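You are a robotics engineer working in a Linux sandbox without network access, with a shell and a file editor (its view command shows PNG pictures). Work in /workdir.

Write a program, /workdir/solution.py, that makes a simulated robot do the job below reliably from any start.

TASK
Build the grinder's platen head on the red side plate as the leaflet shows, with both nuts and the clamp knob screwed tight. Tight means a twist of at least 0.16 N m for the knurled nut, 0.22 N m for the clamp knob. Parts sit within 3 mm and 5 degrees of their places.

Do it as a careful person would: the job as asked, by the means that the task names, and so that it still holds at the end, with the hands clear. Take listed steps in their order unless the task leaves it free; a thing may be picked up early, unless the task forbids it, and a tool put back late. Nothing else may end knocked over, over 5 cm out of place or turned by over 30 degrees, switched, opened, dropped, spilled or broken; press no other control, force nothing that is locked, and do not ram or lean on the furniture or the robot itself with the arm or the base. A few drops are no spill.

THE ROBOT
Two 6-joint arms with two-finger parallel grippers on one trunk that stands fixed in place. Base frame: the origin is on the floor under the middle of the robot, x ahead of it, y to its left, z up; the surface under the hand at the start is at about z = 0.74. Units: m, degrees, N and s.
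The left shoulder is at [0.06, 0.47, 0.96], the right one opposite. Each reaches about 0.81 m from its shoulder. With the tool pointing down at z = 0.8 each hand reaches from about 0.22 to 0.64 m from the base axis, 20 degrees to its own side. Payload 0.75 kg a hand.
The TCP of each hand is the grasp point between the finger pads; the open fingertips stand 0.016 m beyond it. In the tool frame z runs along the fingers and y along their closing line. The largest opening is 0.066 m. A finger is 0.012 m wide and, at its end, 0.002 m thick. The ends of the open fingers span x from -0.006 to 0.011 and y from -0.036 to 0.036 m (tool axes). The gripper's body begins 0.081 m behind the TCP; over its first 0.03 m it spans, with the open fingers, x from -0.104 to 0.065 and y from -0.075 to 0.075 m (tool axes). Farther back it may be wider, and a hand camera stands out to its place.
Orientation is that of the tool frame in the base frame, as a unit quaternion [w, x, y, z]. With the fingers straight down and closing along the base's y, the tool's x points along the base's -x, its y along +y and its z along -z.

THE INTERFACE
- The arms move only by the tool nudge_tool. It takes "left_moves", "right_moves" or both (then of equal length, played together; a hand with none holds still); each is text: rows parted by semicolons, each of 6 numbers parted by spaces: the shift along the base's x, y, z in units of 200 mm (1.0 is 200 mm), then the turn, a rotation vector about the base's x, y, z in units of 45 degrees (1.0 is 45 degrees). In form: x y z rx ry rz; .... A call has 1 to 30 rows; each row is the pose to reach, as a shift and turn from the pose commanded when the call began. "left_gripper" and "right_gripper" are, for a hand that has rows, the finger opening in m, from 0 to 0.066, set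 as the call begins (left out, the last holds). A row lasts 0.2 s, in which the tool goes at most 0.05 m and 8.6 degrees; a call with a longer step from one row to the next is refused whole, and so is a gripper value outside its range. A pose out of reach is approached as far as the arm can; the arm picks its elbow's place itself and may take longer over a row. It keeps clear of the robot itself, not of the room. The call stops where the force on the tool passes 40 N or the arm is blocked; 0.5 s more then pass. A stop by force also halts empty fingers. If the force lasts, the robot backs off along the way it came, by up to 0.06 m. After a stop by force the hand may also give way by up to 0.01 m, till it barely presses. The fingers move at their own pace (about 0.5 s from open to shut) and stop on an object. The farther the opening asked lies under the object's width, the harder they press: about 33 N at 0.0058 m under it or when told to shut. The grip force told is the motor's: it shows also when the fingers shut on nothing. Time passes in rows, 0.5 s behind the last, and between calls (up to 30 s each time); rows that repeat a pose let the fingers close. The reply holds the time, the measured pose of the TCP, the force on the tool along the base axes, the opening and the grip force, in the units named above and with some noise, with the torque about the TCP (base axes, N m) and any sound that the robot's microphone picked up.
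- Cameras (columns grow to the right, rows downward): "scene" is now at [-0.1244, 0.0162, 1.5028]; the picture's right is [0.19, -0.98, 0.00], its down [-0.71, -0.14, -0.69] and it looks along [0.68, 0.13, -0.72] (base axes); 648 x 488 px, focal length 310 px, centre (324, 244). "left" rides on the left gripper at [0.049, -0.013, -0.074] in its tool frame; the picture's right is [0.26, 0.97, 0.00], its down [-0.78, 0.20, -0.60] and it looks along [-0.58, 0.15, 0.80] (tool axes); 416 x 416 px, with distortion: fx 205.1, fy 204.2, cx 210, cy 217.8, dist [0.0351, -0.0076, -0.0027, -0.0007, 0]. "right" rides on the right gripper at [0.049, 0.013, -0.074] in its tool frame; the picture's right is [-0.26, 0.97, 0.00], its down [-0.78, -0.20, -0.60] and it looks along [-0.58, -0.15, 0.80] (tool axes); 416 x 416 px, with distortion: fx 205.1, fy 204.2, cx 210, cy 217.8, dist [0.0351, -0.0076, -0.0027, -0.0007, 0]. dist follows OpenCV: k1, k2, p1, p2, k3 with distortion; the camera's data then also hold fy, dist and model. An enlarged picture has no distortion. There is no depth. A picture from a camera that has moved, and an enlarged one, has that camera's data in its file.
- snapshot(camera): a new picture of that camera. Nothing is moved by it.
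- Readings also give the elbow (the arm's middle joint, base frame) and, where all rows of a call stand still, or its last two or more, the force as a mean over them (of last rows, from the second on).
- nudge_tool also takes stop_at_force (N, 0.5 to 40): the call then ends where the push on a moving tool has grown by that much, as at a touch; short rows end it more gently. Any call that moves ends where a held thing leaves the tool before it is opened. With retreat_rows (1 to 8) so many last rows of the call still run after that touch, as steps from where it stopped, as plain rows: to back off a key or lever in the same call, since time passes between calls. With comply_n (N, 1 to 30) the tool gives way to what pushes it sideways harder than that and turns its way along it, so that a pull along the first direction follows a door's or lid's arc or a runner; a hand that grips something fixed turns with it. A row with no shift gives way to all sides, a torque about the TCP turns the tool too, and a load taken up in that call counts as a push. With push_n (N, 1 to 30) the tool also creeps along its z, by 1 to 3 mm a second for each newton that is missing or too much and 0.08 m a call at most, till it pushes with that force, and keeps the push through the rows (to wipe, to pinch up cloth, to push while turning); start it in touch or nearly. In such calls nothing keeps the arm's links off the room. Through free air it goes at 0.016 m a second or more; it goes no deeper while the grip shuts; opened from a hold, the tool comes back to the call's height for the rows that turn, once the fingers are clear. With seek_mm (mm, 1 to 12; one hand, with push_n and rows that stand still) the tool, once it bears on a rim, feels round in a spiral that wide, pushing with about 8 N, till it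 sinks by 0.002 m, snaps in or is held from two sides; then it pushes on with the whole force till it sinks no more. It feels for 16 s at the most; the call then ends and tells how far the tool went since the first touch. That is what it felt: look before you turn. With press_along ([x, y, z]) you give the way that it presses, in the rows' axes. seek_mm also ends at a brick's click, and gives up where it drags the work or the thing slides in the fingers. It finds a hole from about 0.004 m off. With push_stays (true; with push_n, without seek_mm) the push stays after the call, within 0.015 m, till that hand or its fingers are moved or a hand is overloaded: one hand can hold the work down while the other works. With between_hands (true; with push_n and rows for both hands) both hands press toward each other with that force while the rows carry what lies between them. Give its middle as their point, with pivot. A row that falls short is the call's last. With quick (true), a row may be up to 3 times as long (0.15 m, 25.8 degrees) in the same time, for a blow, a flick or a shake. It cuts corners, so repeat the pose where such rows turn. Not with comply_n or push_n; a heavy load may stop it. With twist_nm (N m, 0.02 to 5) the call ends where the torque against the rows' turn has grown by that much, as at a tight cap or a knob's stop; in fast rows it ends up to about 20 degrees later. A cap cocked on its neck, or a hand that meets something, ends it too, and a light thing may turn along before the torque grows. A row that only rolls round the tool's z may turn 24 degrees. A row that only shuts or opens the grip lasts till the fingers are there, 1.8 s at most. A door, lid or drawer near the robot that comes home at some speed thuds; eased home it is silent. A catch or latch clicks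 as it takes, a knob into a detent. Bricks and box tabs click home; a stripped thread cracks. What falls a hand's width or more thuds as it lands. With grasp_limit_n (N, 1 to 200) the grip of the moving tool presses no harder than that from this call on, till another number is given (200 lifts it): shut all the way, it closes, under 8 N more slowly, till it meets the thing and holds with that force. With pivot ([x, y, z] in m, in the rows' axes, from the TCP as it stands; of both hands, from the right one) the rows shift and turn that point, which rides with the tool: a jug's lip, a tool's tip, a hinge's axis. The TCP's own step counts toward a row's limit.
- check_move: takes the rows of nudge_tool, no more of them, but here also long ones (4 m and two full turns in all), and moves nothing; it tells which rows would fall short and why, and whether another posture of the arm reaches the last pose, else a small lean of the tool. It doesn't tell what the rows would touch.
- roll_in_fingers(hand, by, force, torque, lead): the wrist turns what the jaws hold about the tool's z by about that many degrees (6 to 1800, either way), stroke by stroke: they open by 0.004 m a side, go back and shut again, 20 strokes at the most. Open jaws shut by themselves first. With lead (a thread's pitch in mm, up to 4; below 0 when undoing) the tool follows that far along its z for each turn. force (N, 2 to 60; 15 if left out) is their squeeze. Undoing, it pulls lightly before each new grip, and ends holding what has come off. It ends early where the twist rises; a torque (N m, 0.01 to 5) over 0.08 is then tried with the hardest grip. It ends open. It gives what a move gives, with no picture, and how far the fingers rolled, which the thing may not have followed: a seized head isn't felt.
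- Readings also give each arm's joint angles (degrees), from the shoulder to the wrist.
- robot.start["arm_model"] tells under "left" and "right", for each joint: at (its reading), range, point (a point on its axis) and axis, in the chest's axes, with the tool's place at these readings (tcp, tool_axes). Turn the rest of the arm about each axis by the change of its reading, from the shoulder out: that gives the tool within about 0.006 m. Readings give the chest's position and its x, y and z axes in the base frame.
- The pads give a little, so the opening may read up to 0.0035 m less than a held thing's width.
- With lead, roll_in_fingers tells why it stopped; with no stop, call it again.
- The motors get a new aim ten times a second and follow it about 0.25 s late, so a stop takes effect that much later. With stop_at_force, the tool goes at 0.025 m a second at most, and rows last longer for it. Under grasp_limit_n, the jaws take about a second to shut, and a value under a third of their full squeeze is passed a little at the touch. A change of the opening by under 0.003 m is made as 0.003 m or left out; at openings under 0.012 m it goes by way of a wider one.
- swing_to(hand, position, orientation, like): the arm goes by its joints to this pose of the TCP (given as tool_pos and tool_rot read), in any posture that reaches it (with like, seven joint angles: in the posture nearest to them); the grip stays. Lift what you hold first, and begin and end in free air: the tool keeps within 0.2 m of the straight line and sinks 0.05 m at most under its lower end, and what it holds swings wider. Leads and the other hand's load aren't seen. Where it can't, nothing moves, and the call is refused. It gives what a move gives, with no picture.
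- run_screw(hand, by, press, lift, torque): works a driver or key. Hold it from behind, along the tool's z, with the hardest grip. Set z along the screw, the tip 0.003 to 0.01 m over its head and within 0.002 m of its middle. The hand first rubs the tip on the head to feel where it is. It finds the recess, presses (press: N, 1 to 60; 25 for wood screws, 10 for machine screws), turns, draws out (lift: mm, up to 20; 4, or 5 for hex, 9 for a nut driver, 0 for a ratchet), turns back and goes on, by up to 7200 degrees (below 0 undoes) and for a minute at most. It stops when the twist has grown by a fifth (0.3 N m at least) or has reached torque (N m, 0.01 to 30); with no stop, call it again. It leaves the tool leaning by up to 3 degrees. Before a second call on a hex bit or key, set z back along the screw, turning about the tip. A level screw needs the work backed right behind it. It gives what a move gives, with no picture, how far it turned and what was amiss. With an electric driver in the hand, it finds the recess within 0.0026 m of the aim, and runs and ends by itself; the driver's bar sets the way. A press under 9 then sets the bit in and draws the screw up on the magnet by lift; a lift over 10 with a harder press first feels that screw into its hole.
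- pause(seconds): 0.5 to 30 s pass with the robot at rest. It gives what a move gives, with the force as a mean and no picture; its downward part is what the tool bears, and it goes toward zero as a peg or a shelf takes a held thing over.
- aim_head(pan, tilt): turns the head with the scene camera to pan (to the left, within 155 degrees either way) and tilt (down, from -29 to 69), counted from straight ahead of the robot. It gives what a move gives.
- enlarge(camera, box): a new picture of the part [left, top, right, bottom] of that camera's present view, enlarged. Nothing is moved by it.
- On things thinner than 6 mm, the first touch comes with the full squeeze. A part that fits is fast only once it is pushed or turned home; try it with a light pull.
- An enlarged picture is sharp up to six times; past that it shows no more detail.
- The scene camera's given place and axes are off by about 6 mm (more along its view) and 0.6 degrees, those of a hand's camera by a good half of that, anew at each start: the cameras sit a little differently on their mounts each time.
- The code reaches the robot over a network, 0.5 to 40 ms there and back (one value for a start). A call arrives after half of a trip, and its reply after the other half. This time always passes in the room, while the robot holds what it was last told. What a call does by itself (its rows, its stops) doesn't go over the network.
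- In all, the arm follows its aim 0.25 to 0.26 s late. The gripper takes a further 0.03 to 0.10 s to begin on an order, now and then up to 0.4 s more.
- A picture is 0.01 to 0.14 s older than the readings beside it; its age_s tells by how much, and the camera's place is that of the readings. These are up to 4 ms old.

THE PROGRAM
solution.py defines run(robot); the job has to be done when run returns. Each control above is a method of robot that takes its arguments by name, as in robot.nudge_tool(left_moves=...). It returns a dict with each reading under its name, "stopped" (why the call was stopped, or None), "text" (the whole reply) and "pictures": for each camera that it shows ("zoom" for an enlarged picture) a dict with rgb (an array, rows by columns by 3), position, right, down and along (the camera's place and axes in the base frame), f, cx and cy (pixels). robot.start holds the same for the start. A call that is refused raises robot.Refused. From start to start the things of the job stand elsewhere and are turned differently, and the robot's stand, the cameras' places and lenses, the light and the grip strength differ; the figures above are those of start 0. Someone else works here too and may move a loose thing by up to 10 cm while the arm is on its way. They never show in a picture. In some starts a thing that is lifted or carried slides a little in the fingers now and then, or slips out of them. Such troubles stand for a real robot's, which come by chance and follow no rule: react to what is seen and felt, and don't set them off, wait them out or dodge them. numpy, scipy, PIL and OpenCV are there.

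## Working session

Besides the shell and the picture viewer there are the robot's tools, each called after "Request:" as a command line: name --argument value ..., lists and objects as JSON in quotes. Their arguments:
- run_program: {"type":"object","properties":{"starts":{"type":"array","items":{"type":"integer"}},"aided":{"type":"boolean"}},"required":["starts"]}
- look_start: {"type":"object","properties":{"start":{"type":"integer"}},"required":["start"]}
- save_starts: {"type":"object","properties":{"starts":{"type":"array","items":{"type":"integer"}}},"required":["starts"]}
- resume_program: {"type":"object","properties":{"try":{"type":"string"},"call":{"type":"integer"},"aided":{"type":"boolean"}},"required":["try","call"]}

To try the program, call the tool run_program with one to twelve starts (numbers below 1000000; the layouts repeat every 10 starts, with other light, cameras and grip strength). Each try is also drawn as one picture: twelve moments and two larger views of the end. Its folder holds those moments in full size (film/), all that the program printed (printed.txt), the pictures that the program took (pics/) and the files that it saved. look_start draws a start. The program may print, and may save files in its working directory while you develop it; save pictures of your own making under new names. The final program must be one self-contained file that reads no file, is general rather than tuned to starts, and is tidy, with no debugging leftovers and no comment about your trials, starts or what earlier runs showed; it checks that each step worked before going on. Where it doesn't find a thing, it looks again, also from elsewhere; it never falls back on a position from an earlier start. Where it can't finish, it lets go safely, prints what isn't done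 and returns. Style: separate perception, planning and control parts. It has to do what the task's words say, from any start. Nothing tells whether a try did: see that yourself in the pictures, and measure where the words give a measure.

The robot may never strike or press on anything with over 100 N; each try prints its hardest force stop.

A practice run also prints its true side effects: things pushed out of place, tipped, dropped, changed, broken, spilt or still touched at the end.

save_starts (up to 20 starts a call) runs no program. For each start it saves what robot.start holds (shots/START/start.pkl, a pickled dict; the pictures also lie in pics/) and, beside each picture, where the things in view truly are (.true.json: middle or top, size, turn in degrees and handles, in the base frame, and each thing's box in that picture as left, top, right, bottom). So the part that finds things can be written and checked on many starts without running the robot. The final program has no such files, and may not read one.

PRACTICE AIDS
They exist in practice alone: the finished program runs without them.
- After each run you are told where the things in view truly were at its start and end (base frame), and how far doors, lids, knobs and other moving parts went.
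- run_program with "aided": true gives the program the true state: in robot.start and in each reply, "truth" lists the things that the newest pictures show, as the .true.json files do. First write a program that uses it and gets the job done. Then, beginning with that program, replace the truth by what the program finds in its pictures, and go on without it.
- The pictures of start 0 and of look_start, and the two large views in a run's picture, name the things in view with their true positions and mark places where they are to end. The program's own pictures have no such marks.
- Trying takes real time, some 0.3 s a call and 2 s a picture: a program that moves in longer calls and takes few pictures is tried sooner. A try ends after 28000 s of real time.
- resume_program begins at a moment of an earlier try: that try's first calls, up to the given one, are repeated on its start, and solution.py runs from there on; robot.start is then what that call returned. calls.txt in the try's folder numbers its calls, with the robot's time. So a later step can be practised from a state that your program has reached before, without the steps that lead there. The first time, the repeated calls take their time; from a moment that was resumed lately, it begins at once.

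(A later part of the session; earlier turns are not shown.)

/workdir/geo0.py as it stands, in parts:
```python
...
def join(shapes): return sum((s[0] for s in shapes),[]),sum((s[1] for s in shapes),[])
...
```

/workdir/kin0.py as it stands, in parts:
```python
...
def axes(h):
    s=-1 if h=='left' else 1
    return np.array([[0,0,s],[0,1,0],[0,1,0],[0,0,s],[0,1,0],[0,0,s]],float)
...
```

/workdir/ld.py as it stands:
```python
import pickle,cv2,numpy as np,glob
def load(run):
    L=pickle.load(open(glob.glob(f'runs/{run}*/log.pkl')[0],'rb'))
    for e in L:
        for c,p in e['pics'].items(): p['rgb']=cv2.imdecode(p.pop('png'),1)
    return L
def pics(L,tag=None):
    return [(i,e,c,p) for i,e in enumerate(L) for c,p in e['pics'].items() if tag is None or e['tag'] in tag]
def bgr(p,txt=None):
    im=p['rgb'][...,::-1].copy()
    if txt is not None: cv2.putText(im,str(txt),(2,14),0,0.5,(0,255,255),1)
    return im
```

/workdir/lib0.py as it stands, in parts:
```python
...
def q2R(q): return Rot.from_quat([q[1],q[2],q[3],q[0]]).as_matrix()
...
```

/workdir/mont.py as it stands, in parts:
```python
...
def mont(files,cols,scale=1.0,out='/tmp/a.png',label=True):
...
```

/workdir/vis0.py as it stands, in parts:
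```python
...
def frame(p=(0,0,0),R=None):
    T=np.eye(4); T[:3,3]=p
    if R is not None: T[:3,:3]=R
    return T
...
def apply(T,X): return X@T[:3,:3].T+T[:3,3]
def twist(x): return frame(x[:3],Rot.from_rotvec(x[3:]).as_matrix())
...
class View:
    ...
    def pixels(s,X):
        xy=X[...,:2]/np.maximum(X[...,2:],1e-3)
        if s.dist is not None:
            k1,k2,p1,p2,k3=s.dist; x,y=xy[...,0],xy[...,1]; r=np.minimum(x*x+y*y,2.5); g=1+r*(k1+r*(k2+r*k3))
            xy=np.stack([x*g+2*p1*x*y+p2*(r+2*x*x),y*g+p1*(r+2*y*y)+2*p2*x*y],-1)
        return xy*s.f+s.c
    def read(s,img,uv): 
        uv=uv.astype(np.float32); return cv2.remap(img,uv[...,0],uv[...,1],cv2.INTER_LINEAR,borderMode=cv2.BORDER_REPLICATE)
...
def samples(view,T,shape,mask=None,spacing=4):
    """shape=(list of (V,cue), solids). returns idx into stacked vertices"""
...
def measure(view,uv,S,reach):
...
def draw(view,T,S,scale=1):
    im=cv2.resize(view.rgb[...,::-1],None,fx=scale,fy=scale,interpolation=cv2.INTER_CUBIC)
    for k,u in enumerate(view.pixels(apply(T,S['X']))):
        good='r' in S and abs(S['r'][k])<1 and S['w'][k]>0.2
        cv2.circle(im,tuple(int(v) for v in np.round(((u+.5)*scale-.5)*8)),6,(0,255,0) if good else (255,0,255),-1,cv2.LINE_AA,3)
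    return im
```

View /tmp/a.png

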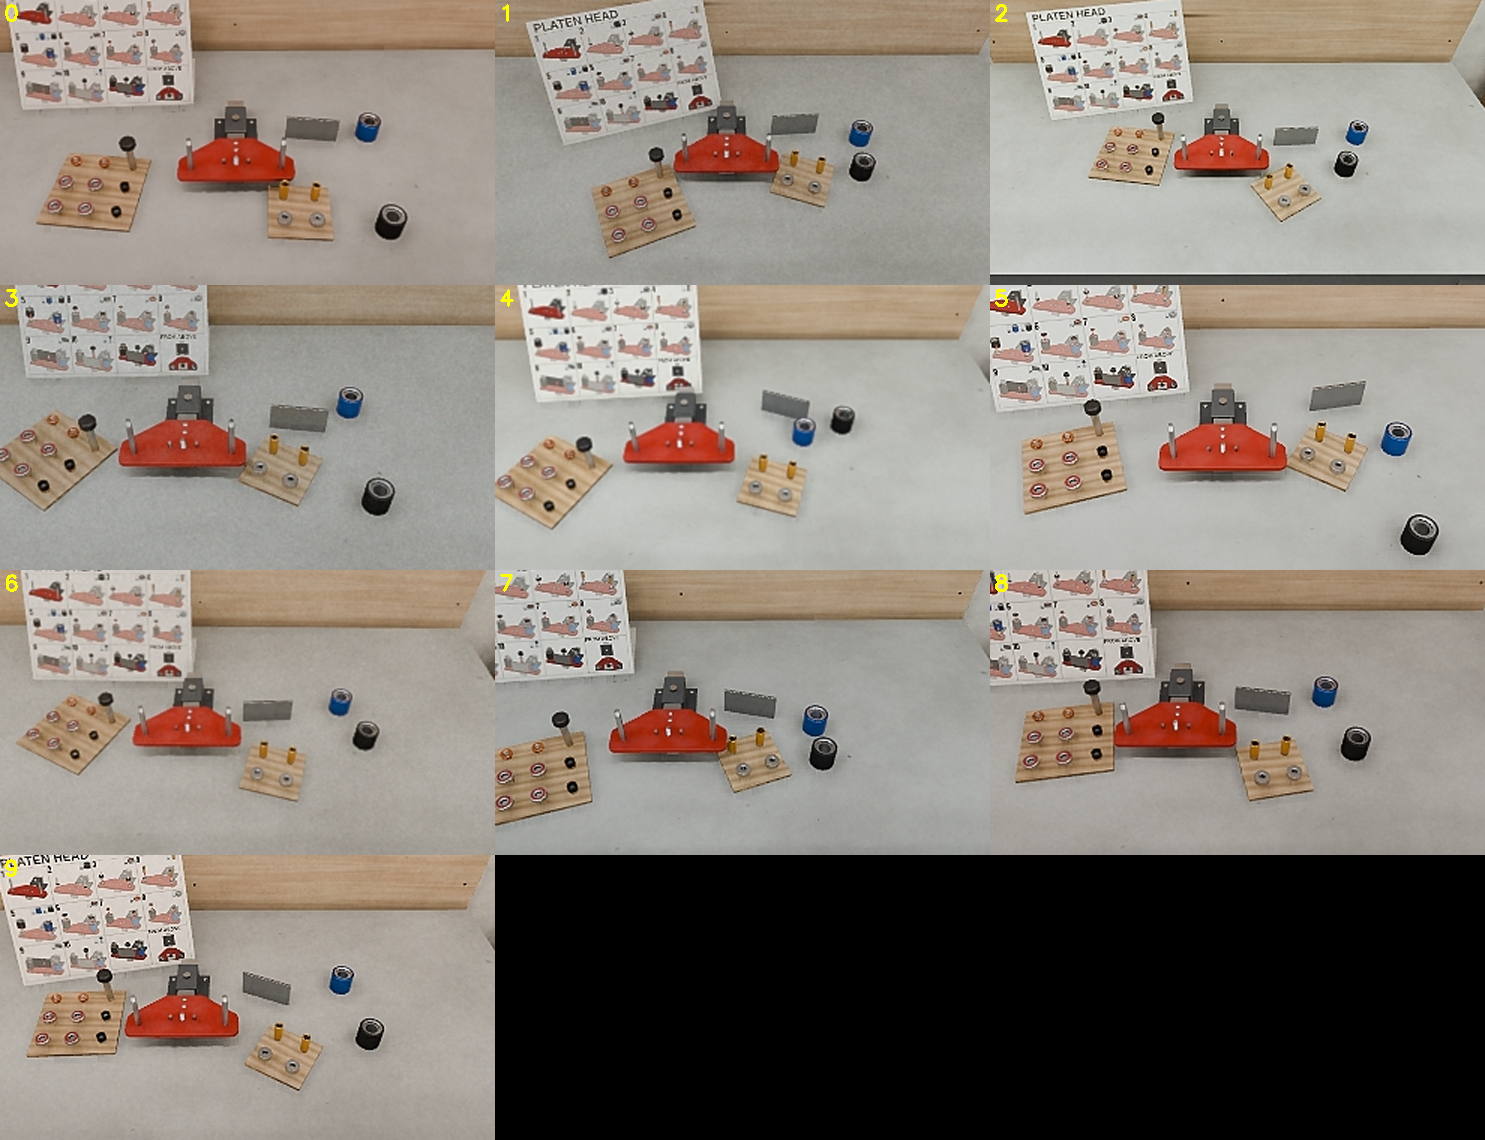

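View /tmp/b.png

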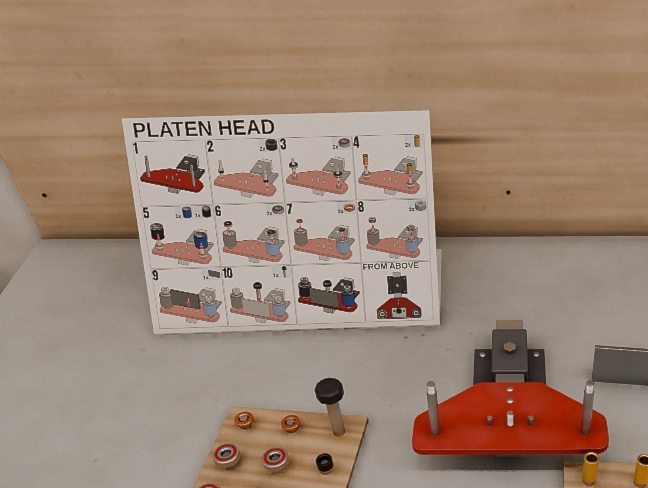

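```bash
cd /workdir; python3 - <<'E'
from ld import *; from mont import mont
L=load('007'); P=pics(L,['fingz'])
for i,e,c,p in P: print(i,e['kw'],e['read'][e['kw']['camera']+'_opening'],p['f'],p['cx'],p['cy'])
print(L[0].keys()); print(pics(L,['fing'])[0][3].keys())
ims=[cv2.resize(np.clip((bgr(P[k][3])/255.)**0.55*255,0,255).astype(np.uint8),None,fx=1.7,fy=1.7,interpolation=cv2.INTER_CUBIC) for k in (0,3,6,9)]
mont(ims,2,1,'/tmp/a.png')
E
```

```text
52 {'camera': 'left', 'box': [104.0, 96.0, 312.0, 304.0]} 0.066 412.7 211.6 242.2
55 {'camera': 'left', 'box': [104.0, 96.0, 312.0, 304.0]} 0.0499 412.7 211.6 242.2
58 {'camera': 'left', 'box': [104.0, 96.0, 312.0, 304.0]} 0.0319 412.7 211.6 242.2
61 {'camera': 'left', 'box': [104.0, 96.0, 312.0, 304.0]} 0.0199 412.7 211.6 242.2
64 {'camera': 'left', 'box': [104.0, 96.0, 312.0, 304.0]} 0.01 412.7 211.6 242.2
67 {'camera': 'left', 'box': [104.0, 96.0, 312.0, 304.0]} 0.0 412.7 211.6 242.2
114 {'camera': 'right', 'box': [104.0, 96.0, 312.0, 304.0]} 0.066 412.7 211.6 242.2
117 {'camera': 'right', 'box': [104.0, 96.0, 312.0, 304.0]} 0.0499 412.7 211.6 242.2
120 {'camera': 'right', 'box': [104.0, 96.0, 312.0, 304.0]} 0.0319 412.7 211.6 242.2
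123 {'camera': 'right', 'box': [104.0, 96.0, 312.0, 304.0]} 0.0199 412.7 211.6 242.2
126 {'camera': 'right', 'box': [104.0, 96.0, 312.0, 304.0]} 0.01 412.7 211.6 242.2
129 {'camera': 'right', 'box': [104.0, 96.0, 312.0, 304.0]} 0.0 412.7 211.6 242.2
dict_keys(['stopped', 'clock', 'left_tool_pos', 'left_tool_rot', 'left_ft_force', 'left_ft_torque', 'left_opening', 'left_gripper_force', 'left_joint angles', 'left_elbow', 'right_tool_pos', 'right_tool_rot', 'right_ft_force', 'right_ft_torque', 'right_opening', 'right_gripper_force', 'right_joint angles', 'right_elbow', 'chest position', 'chest axes', 'head pan, tilt', 'truth', 'arm_model', 'name', 'kw', 'tag', 'cmd', 'read', 'pics'])
dict_keys(['position', 'right', 'down', 'along', 'f', 'cx', 'cy', 'fy', 'dist', 'model', 'age_s', 'rgb'])
```

View /tmp/a.png

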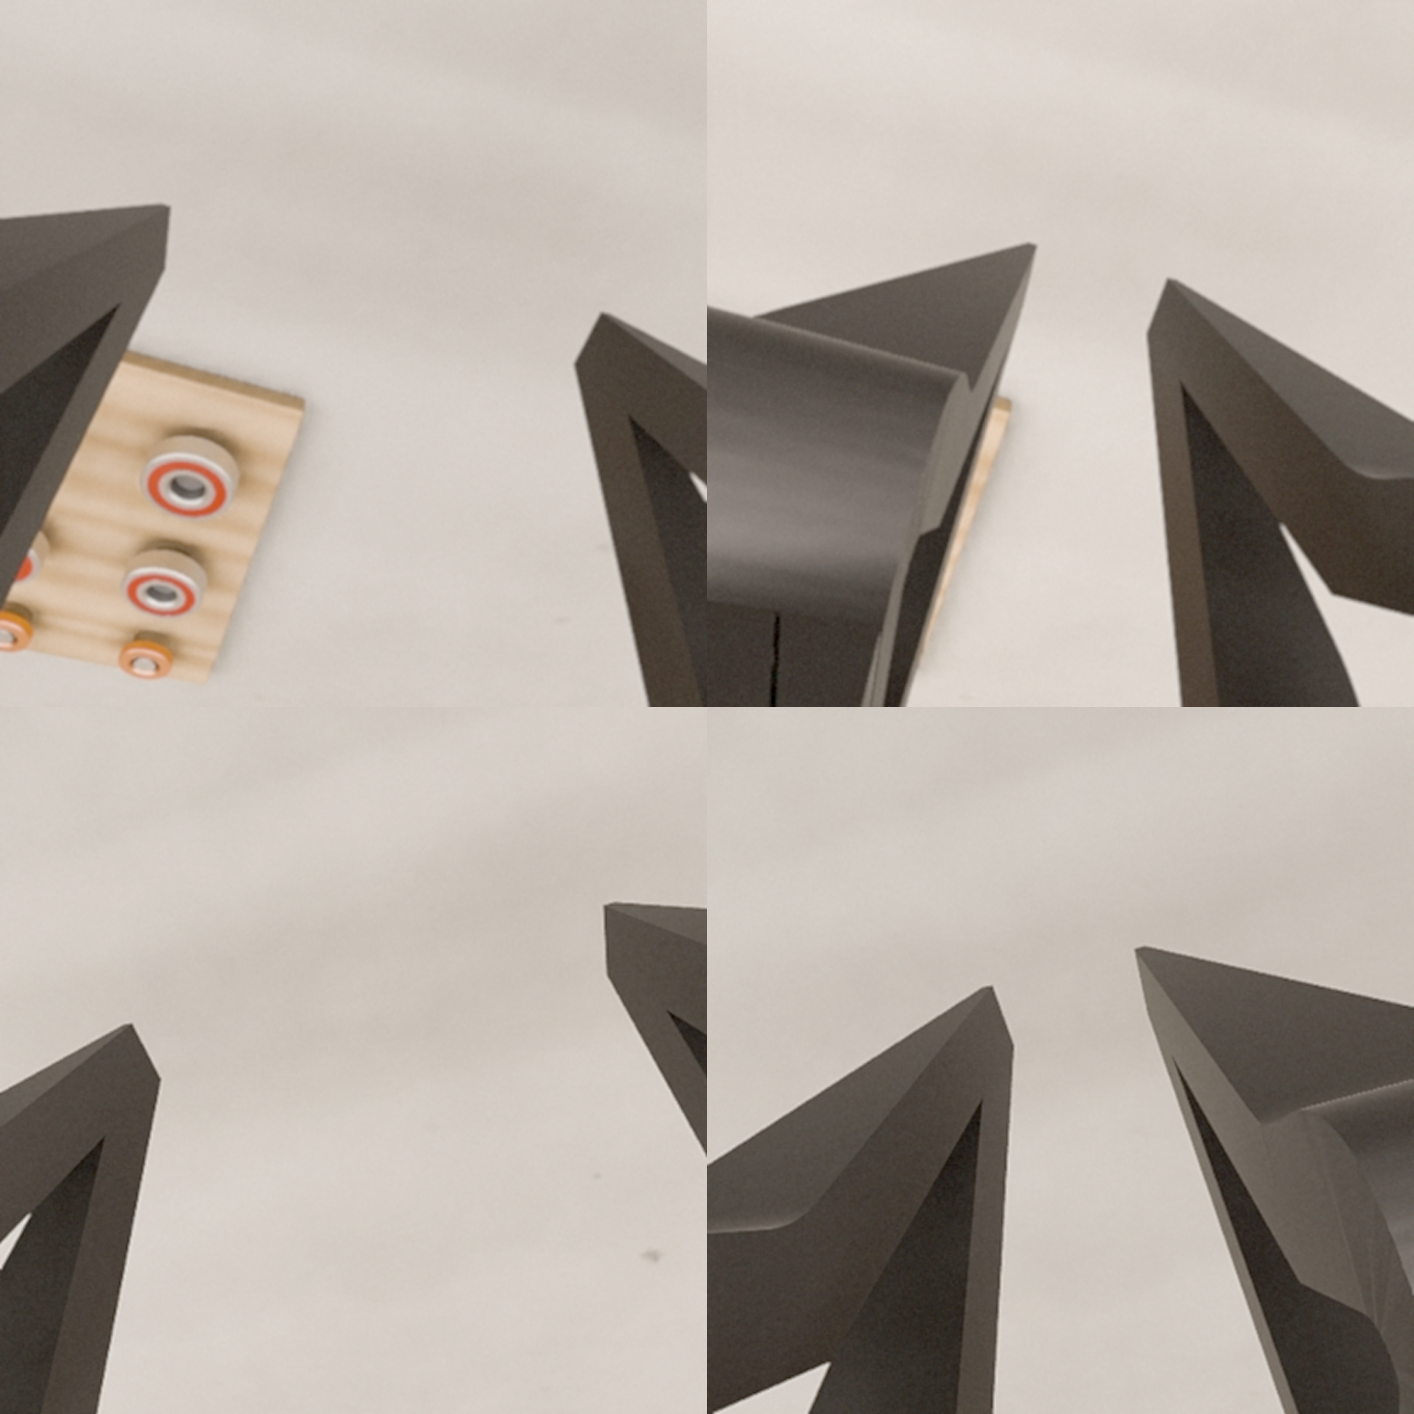

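Request:
save_starts --starts '[10,11,13,20]'

```text
shots/10: start.pkl, pics/000_scene.true.json, pics/000_right.true.json, pics/000_left.true.json
shots/11: start.pkl, pics/000_scene.true.json, pics/000_right.true.json, pics/000_left.true.json
shots/13: start.pkl, pics/000_scene.true.json, pics/000_right.true.json, pics/000_left.true.json
shots/20: start.pkl, pics/000_scene.true.json, pics/000_right.true.json, pics/000_left.true.json
```

```bash
cd /workdir; python3 - <<'E'
import json,pickle
for s in (0,10,20,1,11,3,13):
    t=json.load(open(f'shots/{s}/pics/000_scene.true.json'))
    t=t if isinstance(t,list) else t.get('things',t)
    r=pickle.load(open(f'shots/{s}/start.pkl','rb'))
    print(s,[(x['name'][:6],x['centre']) for x in t if x['name'] in('clamp knob','flat platen','blue idler wheel')],r['left_tool_pos'],r['chest position'],r['pictures']['scene']['position'],r['pictures']['scene']['f'],r['pictures']['left']['f'])
E
cat > fing0.py <<'E'
from ld import *; from kin0 import *; from mont import mont
from scipy.optimize import least_squares
np.set_printoptions(suppress=True,precision=2,linewidth=200)
L=load('007'); P=pics(L,['fingz'])
def tool(e,h): return frame(e['read'][h+'_tool_pos'],q2R(e['read'][h+'_tool_rot']))
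g0=dict(xa=-0.0045,xb=0.0045,t=0.0015,sa=0.3,sb=0.3,st=0.35,sa2=0.3,sb2=0.3,y=0.0)
def fingers(g,op):
    F=[]; l=0.03
    for s in(1,-1):
        y=op/2+g['y']
        V=[(g['xa'],y,0),(g['xb'],y,0),(g['xa'],y+g['t'],0),(g['xb'],y+g['t'],0),(g['xa']-g['sa']*l,y,-l),(g['xb']+g['sb']*l,y,-l),(g['xa']-g['sa2']*l,y+g['t']+g['st']*l,-l),(g['xb']+g['sb2']*l,y+g['t']+g['st']*l,-l)]
        F.append((np.array(V)*[1,s,1]+[0,0,0.016],DARK))
    return F,[]
obs=[]
for i,e,c,p in P:
    h=e['kw']['camera']; op=e['read'][h+'_opening']
    if op<0.005: continue
    v=View(p); obs.append((h,op,v,inv(tool(e,h))@v.told))
keys=list(g0); x=np.zeros(len(keys)+12); x[-12:-9]=(-.0024,-.0016,-.005); x[-6:-3]=(-.0018,.0008,.0022)
def G(x): return {k:g0[k]+d for k,d in zip(keys,x)}
def pose(x,h,M): return inv(M@twist(x[-12:-6] if h=='left' else x[-6:]))
sig=np.r_[[0.3 if k[0]=='s' else 0.003 for k in keys],np.tile([.005]*3+[.005]*3,2)]
for reach in(25,20,15,12,10,8,6,4,3,2,2):
    D=[]
    for h,op,v,M in obs:
        T=pose(x,h,M); S=samples(v,T,fingers(G(x),op)); ok=S['X'][:,2]>-0.010; S={k:a[ok] for k,a in S.items()}
        tgt,w=measure(v,v.pixels(apply(T,S['X'])),S,reach); D.append((S,tgt,w))
    def res(x):
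        R=[x/sig]
        for (h,op,v,M),(S,tgt,w) in zip(obs,D):
            V=np.vstack([a for a,_ in fingers(G(x),op)[0]]); X=V[S['I']]*(1-S['W'][:,None])+V[S['J']]*S['W'][:,None]
            r=((v.pixels(apply(pose(x,h,M),X))-tgt)*S['N']).sum(1); S['r']=r;S['w']=w; R.append(r*w/np.sqrt(1+(r/(0.4*reach))**2))
        return np.concatenate(R)
    x=least_squares(res,x,x_scale=sig,max_nfev=12).x; r=res(x)
    print(reach,np.median(abs(r)))
print({k:round(v*1000,2) for k,v in G(x).items()}); print(x[-12:]*1000)
mont([draw(v,pose(x,h,M),S) for (h,op,v,M),(S,_,_) in zip(obs,D)][::2],3,1,'/tmp/a.png')
print(obs[0][3],obs[-1][3])
E
python3 fing0.py
```

```text
0 [('blue i', [0.639, -0.301, 0.764]), ('flat p', [0.652, -0.174, 0.772]), ('clamp ', [0.533, 0.221, 0.795])] [0.3205, 0.151, 1.0125] [-0.0, 0.0, 0.96] [-0.1244  0.0162  1.5028] 310.3 205.1
10 [('blue i', [0.639, -0.301, 0.764]), ('flat p', [0.652, -0.174, 0.772]), ('clamp ', [0.533, 0.22, 0.795])] [0.3217, 0.1487, 1.0127] [0.0003, 0.0002, 0.96] [-0.1176 -0.0146  1.515 ] 243.6 205.1
20 [('blue i', [0.639, -0.301, 0.764]), ('flat p', [0.652, -0.174, 0.772]), ('clamp ', [0.533, 0.221, 0.795])] [0.3218, 0.148, 1.0124] [-0.0001, 0.0001, 0.9601] [-0.1203  0.0046  1.5072] 246.3 205.1
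1 [('blue i', [0.606, -0.333, 0.764]), ('flat p', [0.657, -0.168, 0.772]), ('clamp ', [0.484, 0.154, 0.795])] [0.3343, 0.1131, 1.0122] [-0.0002, 0.0, 0.96] [-0.1298 -0.0159  1.495 ] 278.1 205.1
11 [('blue i', [0.606, -0.333, 0.764]), ('flat p', [0.657, -0.168, 0.772]), ('clamp ', [0.483, 0.154, 0.795])] [0.3376, 0.1029, 1.0118] [0.0001, -0.0, 0.9599] [-0.1327 -0.0196  1.4925] 299.1 205.1
3 [('blue i', [0.658, -0.241, 0.764]), ('flat p', [0.628, -0.129, 0.772]), ('clamp ', [0.538, 0.281, 0.795])] [0.3201, 0.1504, 1.0648] [0.0001, 0.0, 0.96] [-0.1263  0.0036  1.4976] 334.8 205.1
13 [('blue i', [0.658, -0.241, 0.764]), ('flat p', [0.628, -0.129, 0.772]), ('clamp ', [0.538, 0.281, 0.795])] [0.3026, 0.1834, 1.0843] [-0.0001, 0.0002, 0.96] [-0.1371  0.0179  1.4872] 320.1 205.1
25 0.8655109773386627
20 0.6992747066272296
15 0.5529000661197728
12 0.5395321629618461
10 0.5358857924968143
8 0.5233090443660529
6 0.5276577692186831
4 0.45447212704495793
3 0.1817933409374769
2 0.1766634825772529
2 0.13290186371378399
{'xa': np.float64(-3.78), 'xb': np.float64(6.07), 't': np.float64(1.43), 'sa': np.float64(98.27), 'sb': np.float64(-333.83), 'st': np.float64(424.28), 'sa2': np.float64(300.0), 'sb2': np.float64(208.9), 'y': np.float64(0.05)}
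[-2.96  4.87 -4.35  0.99 -2.61 -0.66 -1.34  1.84  3.67 -0.45  5.31  0.27]
[[ 0.25 -0.78 -0.58  0.05]
 [ 0.97  0.2   0.15 -0.01]
 [-0.   -0.6   0.8  -0.07]
 [ 0.    0.    0.    1.  ]] [[-0.26 -0.77 -0.58  0.05]
 [ 0.97 -0.21 -0.15  0.01]
 [-0.   -0.6   0.8  -0.07]
 [ 0.    0.    0.    1.  ]]
```

View /tmp/a.png

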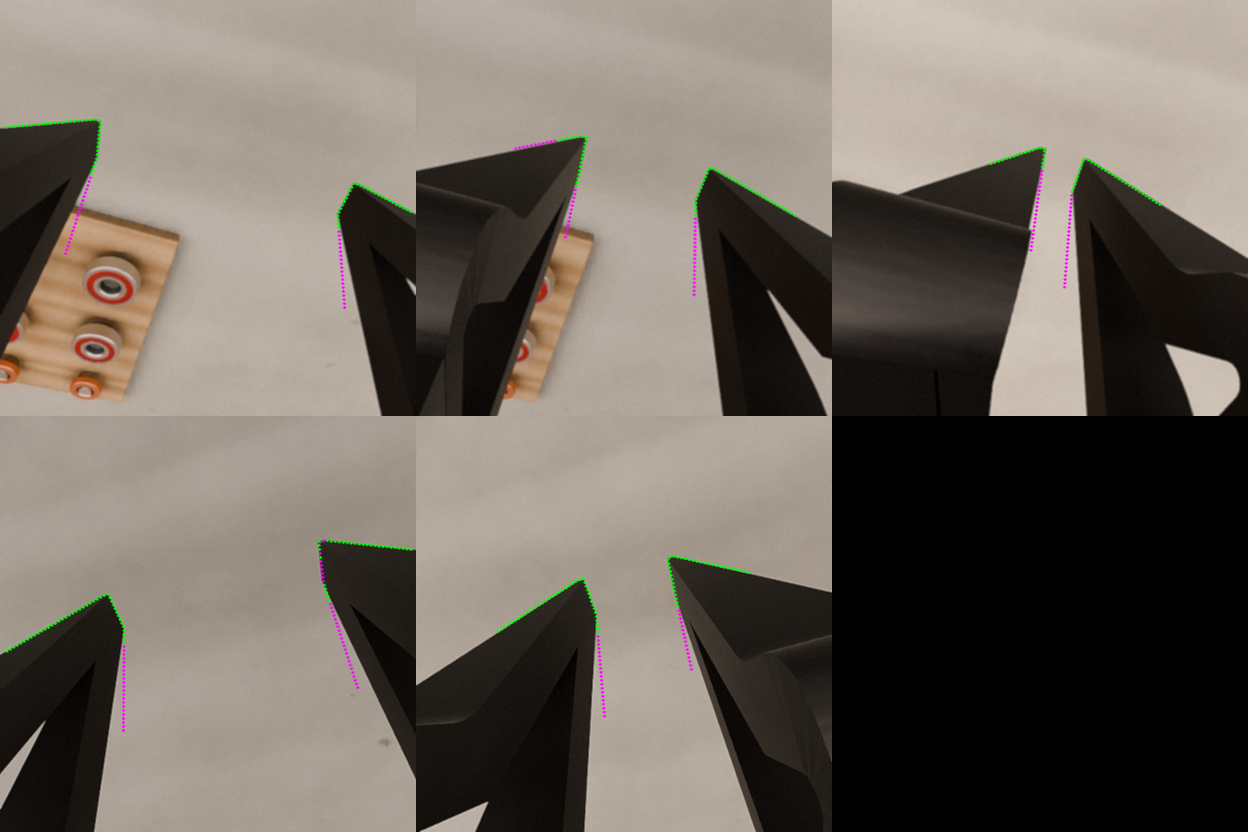

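```bash
cd /workdir; python3 - <<'E'
s=open('fing0.py').read()
s=s.replace("g0=dict(xa=-0.0045,xb=0.0045,t=0.0015,sa=0.3,sb=0.3,st=0.35,sa2=0.3,sb2=0.3,y=0.0)","g0=dict(xa=-0.0045,xb=0.0055,t=0.0015,sa=0.25,sb=0.2,st=0.42,si=0.08,y=0.0,za=0.0)")
s=s.replace("V=[(g['xa'],y,0),(g['xb'],y,0),(g['xa'],y+g['t'],0),(g['xb'],y+g['t'],0),(g['xa']-g['sa']*l,y,-l),(g['xb']+g['sb']*l,y,-l),(g['xa']-g['sa2']*l,y+g['t']+g['st']*l,-l),(g['xb']+g['sb2']*l,y+g['t']+g['st']*l,-l)]",
"V=[(g['xa'],y,g['za']),(g['xb'],y,0),(g['xa'],y+g['t'],g['za']),(g['xb'],y+g['t'],0),(g['xa']-g['sa']*l,y+g['si']*l,-l),(g['xb']+g['sb']*l,y+g['si']*l,-l),(g['xa']-g['sa']*l,y+g['t']+g['st']*l,-l),(g['xb']+g['sb']*l,y+g['t']+g['st']*l,-l)]")
s=s.replace("x[-12:-9]=(-.0024,-.0016,-.005); x[-6:-3]=(-.0018,.0008,.0022)","x[-12:-9]=(-.003,.0048,-.0043); x[-6:-3]=(-.0013,.0018,.0036)")
s=s.replace("(25,20,15,12,10,8,6,4,3,2,2)","(12,10,8,6,4,3,2,2)")
open('fing0.py','w').write(s)
E
python3 fing0.py
```

```text
12 0.37012158439724946
10 0.3711751654154927
8 0.3661020745603494
6 0.356955876221144
4 0.32240542059461397
3 0.2897860579131267
2 0.24784898166550356
2 0.24885017385245226
{'xa': np.float64(-3.14), 'xb': np.float64(6.75), 't': np.float64(1.6), 'sa': np.float64(342.66), 'sb': np.float64(200.22), 'st': np.float64(442.37), 'si': np.float64(95.26), 'y': np.float64(-0.02), 'za': np.float64(-0.26)}
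[-3.3   4.28 -4.66  0.77  1.6   0.56 -1.48  1.22  3.14 -1.23  5.8  -1.69]
[[ 0.25 -0.78 -0.58  0.05]
 [ 0.97  0.2   0.15 -0.01]
 [-0.   -0.6   0.8  -0.07]
 [ 0.    0.    0.    1.  ]] [[-0.26 -0.77 -0.58  0.05]
 [ 0.97 -0.21 -0.15  0.01]
 [-0.   -0.6   0.8  -0.07]
 [ 0.    0.    0.    1.  ]]
```

View /tmp/a.png

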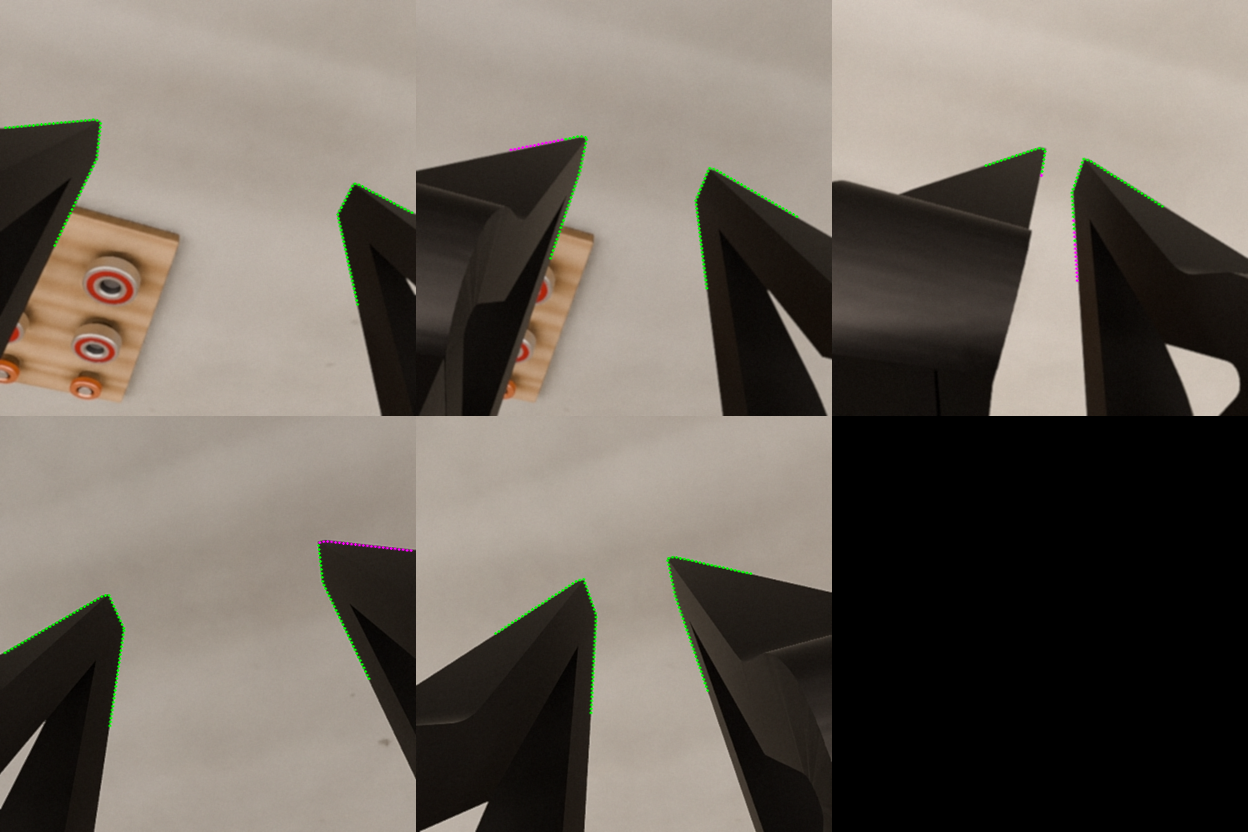

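```bash
cd /workdir
python3 - <<'E'
from ld import *; from mont import mont
L=load('006'); P=pics(L,['platenz']); print(len(P),[i for i,*_ in P])
L7=load('007'); print([(i,e['tag']) for i,e,c,p in pics(L7) if e['name']=='enlarge'])
ims=[bgr(p,i) for i,e,c,p in P][:6]
seen=set()
for i,e,c,p in pics(L7):
    if e['name']=='enlarge' and e['tag'] not in seen and any(k in str(e['tag']) for k in('wheel','nut','knob','washer','spacer')): seen.add(e['tag']); ims.append(bgr(p,e['tag']))
mont(ims,4,1,'/tmp/a.png')
E
```

```text
3 [121, 124, 127]
[(8, 'sealed bearing'), (11, 'sealed bearing'), (14, 'sealed bearing'), (19, 'short spacer'), (22, 'short spacer'), (25, 'short spacer'), (30, 'thrust washer'), (33, 'thrust washer'), (36, 'thrust washer'), (41, 'clamp knob'), (44, 'clamp knob'), (47, 'clamp knob'), (52, 'fingz'), (55, 'fingz'), (58, 'fingz'), (61, 'fingz'), (64, 'fingz'), (67, 'fingz'), (72, 'knurled nut'), (75, 'knurled nut'), (78, 'knurled nut'), (83, 'distance sleeve'), (86, 'distance sleeve'), (89, 'distance sleeve'), (94, 'rubber tyred wheel'), (97, 'rubber tyred wheel'), (100, 'rubber tyred wheel'), (105, 'blue idler wheel'), (108, 'blue idler wheel'), (114, 'fingz'), (117, 'fingz'), (120, 'fingz'), (123, 'fingz'), (126, 'fingz'), (129, 'fingz')]
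```

View /tmp/a.png

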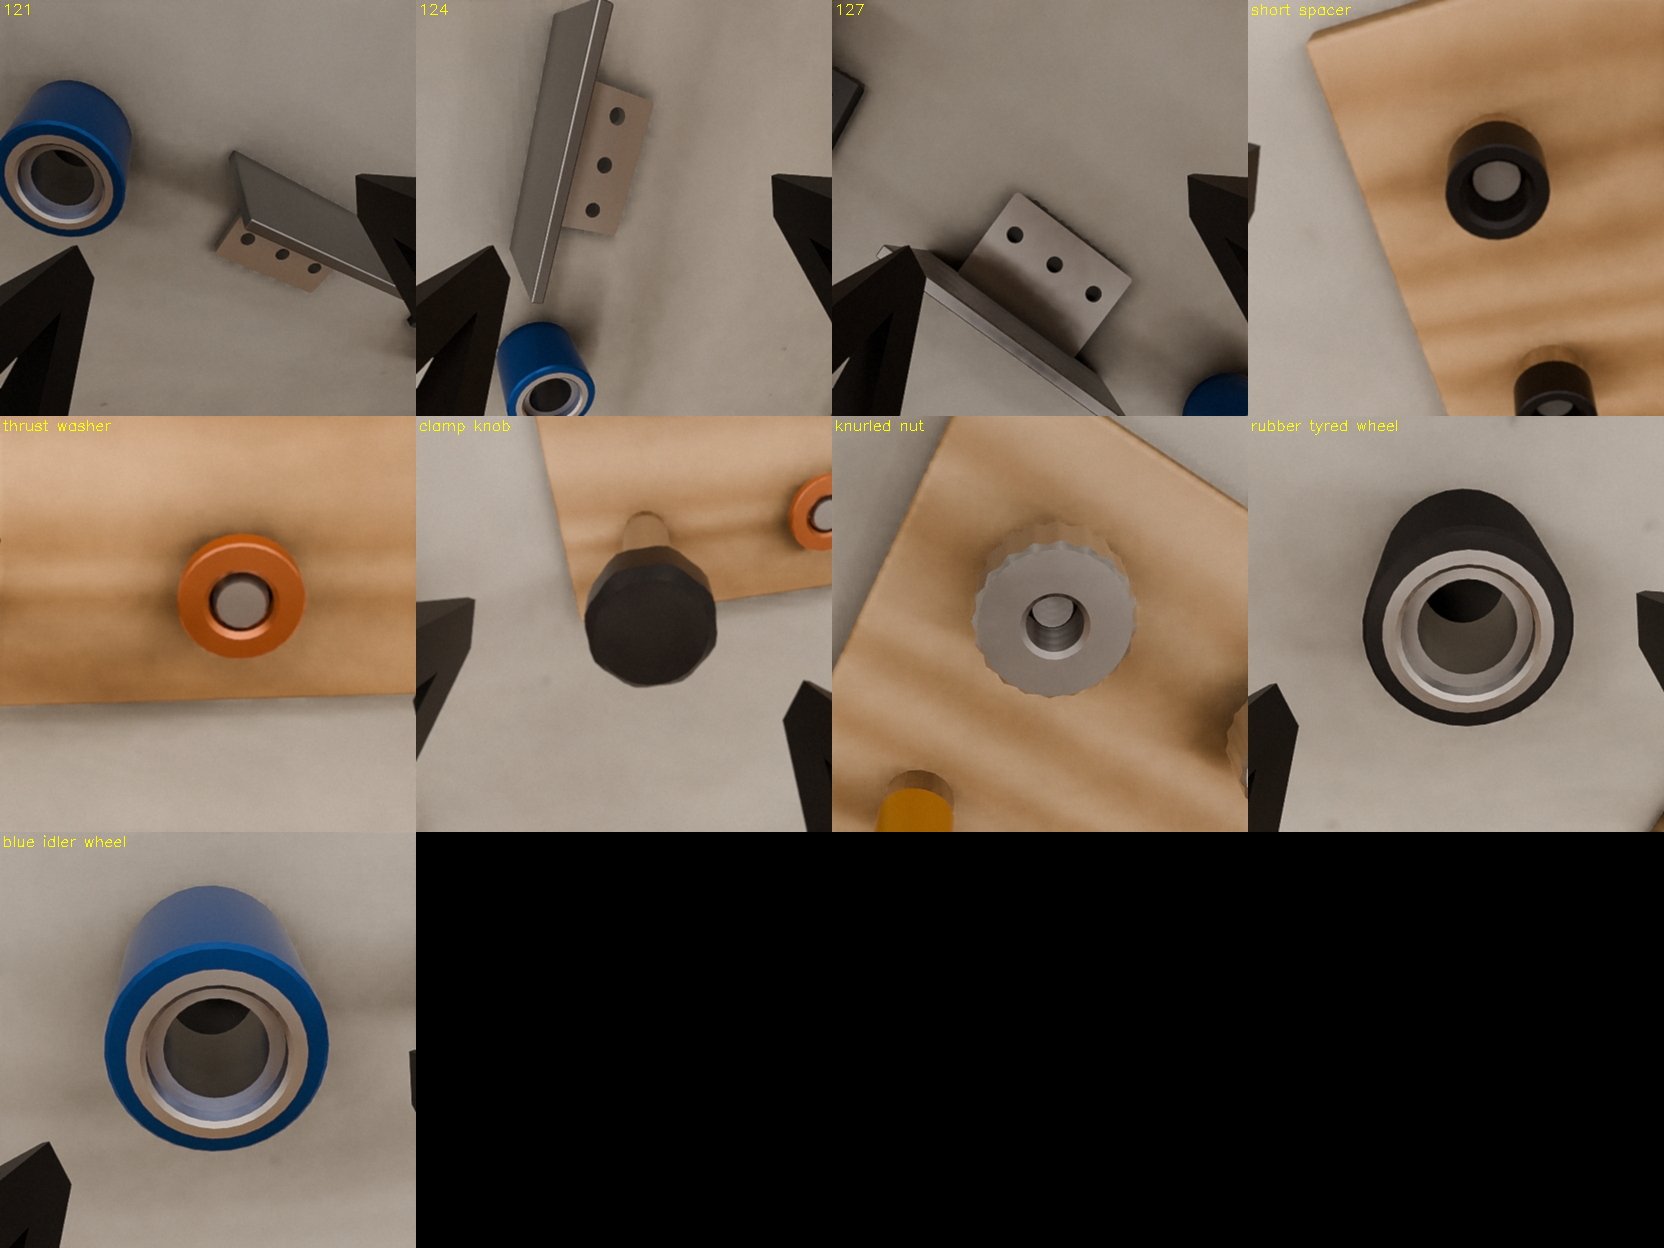

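```bash
mkdir -p /workdir/src; cd /workdir; cat > src/10_geometry.py <<'E'
"""Builds the platen head of a belt grinder with two arms.

The parts are, in order: geometry, the shapes of the things, the arm model, perception,
planning, control and the job. Lengths are in metres, and poses are 4x4 matrices in the base
frame. A hand's pose is that of the point midway between its fingertips.
"""
import itertools
from collections import namedtuple
from dataclasses import dataclass, field
import pickle, time  #DBG

import cv2
import numpy as np
from scipy.spatial.transform import Rotation

MM = 0.001
DEG = np.pi / 180
UP = np.array([0.0, 0.0, 1.0])


class Trouble(Exception):
    """A step did not work."""


# ======================================================================================
# Geometry
# ======================================================================================

def frame(position=(0, 0, 0), rotation=None):
    pose = np.eye(4)
    pose[:3, 3] = position
    if rotation is not None:
        pose[:3, :3] = rotation
    return pose


def inverse(pose):
    return frame(-pose[:3, :3].T @ pose[:3, 3], pose[:3, :3].T)


def apply(pose, points):
    return points @ pose[:3, :3].T + pose[:3, 3]


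def twist(x):
    """The pose with the shift x[:3] and the rotation vector x[3:]."""
    return frame(x[:3], Rotation.from_rotvec(x[3:]).as_matrix())


def untwist(pose):
    return np.r_[pose[:3, 3], Rotation.from_matrix(pose[:3, :3]).as_rotvec()]


def turn(axis, angle):
    """The pose that is turned about the axis with this index."""
    i, j = (axis + 1) % 3, (axis + 2) % 3
    pose = np.eye(4)
    pose[i, i] = pose[j, j] = np.cos(angle)
    pose[j, i] = np.sin(angle)
    pose[i, j] = -pose[j, i]
    return pose


def raised(pose, height):
    return frame(UP * height) @ pose


def difference(a, b):
    """The shift and the turn, in base axes, that lead from pose b to pose a."""
    return np.r_[a[:3, 3] - b[:3, 3], Rotation.from_matrix(a[:3, :3] @ b[:3, :3].T).as_rotvec()]


def displaced(pose, x):
    """The pose shifted by x[:3] and turned about its own origin by x[3:], in base axes."""
    return frame(pose[:3, 3] + x[:3], Rotation.from_rotvec(x[3:]).as_matrix() @ pose[:3, :3])


def between(a, b, step, angle):
    """Evenly spaced poses after a, up to and including b."""
    x = difference(b, a)
    count = int(np.ceil(max(np.linalg.norm(x[:3]) / step, np.linalg.norm(x[3:]) / angle, 1)))
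    return [displaced(a, x * k / count) for k in range(1, count + 1)]


def heading(pose):
    return np.arctan2(pose[1, 0], pose[0, 0])


def lean(pose):
    return np.arccos(np.clip(pose[2, 2], -1, 1))


def upright(pose):
    return frame(pose[:3, 3]) @ turn(2, heading(pose))


def wrapped(angle):
    return (angle + np.pi) % (2 * np.pi) - np.pi


def apart(a, b):
    """The level distance of two points."""
    return np.linalg.norm(np.asarray(a)[..., :2] - np.asarray(b)[..., :2], axis=-1)


def grid(*axes):
    return np.stack(np.meshgrid(*axes, indexing="ij"), -1).reshape(-1, len(axes))


def span(half, step):
    count = int(round(half / step))
    return np.arange(-count, count + 1) * step


def lathe(profile, centre=(0, 0), sides=48):
    """Points on the circles (radius, height) about an upright axis; given in mm."""
    angles = np.arange(sides) * 2 * np.pi / sides
    circle = np.c_[np.cos(angles), np.sin(angles)]
    return MM * np.vstack([np.c_[circle * r + centre, np.full(sides, z)] for r, z in profile])


def drum(radius, chamfer, height, foot=0):
    top = foot + height
    return lathe([(radius - chamfer, foot), (radius, foot + chamfer),
                  (radius, top - chamfer), (radius - chamfer, top)])


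def block(xs, ys, zs):
    """The points of a lattice; given in mm."""
    return MM * grid(xs, ys, zs)
E
cat > build.py <<'E'
import glob,sys,re
def build(extra=None,final=False,out='solution.py'):
    txt='\n\n'.join(open(f).read().rstrip('\n')+'\n' for f in sorted(glob.glob('/workdir/src/[0-9]*.py')) if not(final and 'dbg' in f))
    if final: txt=''.join(l for l in txt.splitlines(True) if '#DBG' not in l)
    if extra: txt+='\n\n'+open(extra).read()
    open('/workdir/'+out,'w').write(txt); compile(txt,out,'exec')
if __name__=='__main__':
    a=sys.argv[1:]
    if a==['final']: build(final=True)
    else: build(a[0] if a else None); build(out='sol.py')
E
cat > col0.py <<'E'
from ld import *; from geo0 import *; from mont import mont
import json,glob
from PIL import Image
np.set_printoptions(suppress=True,precision=2,linewidth=220)
def pic(f):
    j=json.load(open(f+'.json')); j['rgb']=np.array(Image.open(f+'.png').convert('RGB')); return j
print(json.load(open('runs/004_start0/pics/004_zoom.json')))
E
python3 col0.py; python3 -c "
import pickle;print(pickle.load(open('/tmp/ba.pkl','rb'))[0])" ; ls runs/004_start0; python3 -c "
import json;print(json.load(open('shots/0/pics/000_scene.true.json'))[:3])"
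```

```text
{'position': [-0.1224, -0.0, 1.5036], 'right': [0.0002, -1.0, 0.0], 'down': [-0.7182, -0.0002, -0.6959], 'along': [0.6959, 0.0002, -0.7182], 'f': 1862.1, 'cx': 305.4, 'cy': 205.9, 'age_s': 0.102}
{'px': np.float64(0.49013029017293935), 'py': np.float64(1.699576080473432e-05), 'pz': np.float64(0.7960580296330819), 'hw': np.float64(0.11776707951687772), 'xf': np.float64(-0.026643931564833415), 'xb': np.float64(0.08502550832271283), 'hb': np.float64(0.03976620423754444), 'xs': np.float64(0.02580635638668791), 'cr': np.float64(0.01572924478686068), 'th': np.float64(0.010545264945081314), 'bev': np.float64(0.0008352762443597013), 'ay': np.float64(0.09006442527547882), 'ar': np.float64(0.005889060929017965), 'ah': np.float64(0.07252690870283009), 'tr': np.float64(0.004981778916949296), 'tz': np.float64(0.08522702346600593), 'tc': np.float64(0.0028998000828541863), 'sx': np.float64(0.013963256896467727), 'sr': np.float64(0.004053567517933483), 'sz': np.float64(0.02051337215075075), 'sc': np.float64(0.0019282430309396944), 'piny': np.float64(0.025033937629689484), 'pr': np.float64(0.0036985063708871676), 'pinz': np.float64(0.01104820182968758), 'pc': np.float64(0.002481127250262266), 'r1': np.float64(0.05231640069019143), 'r2': np.float64(0.0723490431123398), 'rr': np.float64(0.004305398344986671), 'b_o': np.float64(0.01331998883691502), 'b_i': np.float64(0.009294100408183258), 'b_r': np.float64(0.015704697518901346), 'b_c': np.float64(0.0005611939221643031), 's_r': np.float64(0.009866749233315009), 's_c': np.float64(0.0003922698423277596), 'w_r': np.float64(0.011968159511199176), 'w_c': np.float64(0.0004378532157968434), 'w_i': np.float64(0.0075), 'sl_r': np.float64(0.008829218161542493), 'sl_c': np.float64(0.00012051785558910786), 'sl_i': np.float64(0.006273393569784894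), 'n_r': np.float64(0.014052530528258791), 'n_c': np.float64(0.00022098984886354282), 'n_i': np.float64(0.005), 'n_i2': np.float64(0.006277413174453159), 'wh_r': np.float64(0.025181688902432563), 'wh_c': np.float64(0.0011531776882516011), 'wh_h': np.float64(0.020482327416831522), 'wh_i': np.float64(0.017), 'k_r': np.float64(0.016354073007701288), 'k_z': np.float64(0.02276774261656116), 'k_c': np.float64(0.002816579891628193), 'k_c2': np.float64(0.0006300558954381637), 'k_s': np.float64(0.007), 'k_t': np.float64(0.03910137252653846)}
calls.txt
film
film.png
pics
printed.txt
solution.pyTraceback (most recent call last):
  File "<string>", line 2, in <module>
    import json;print(json.load(open('shots/0/pics/000_scene.true.json'))[:3])
                      ~~~~~~~~~~~~~~~~~~~~~~~~~~~~~~~~~~~~~~~~~~~~~~~~~~~^^^^
KeyError: slice(None, 3, None)
```

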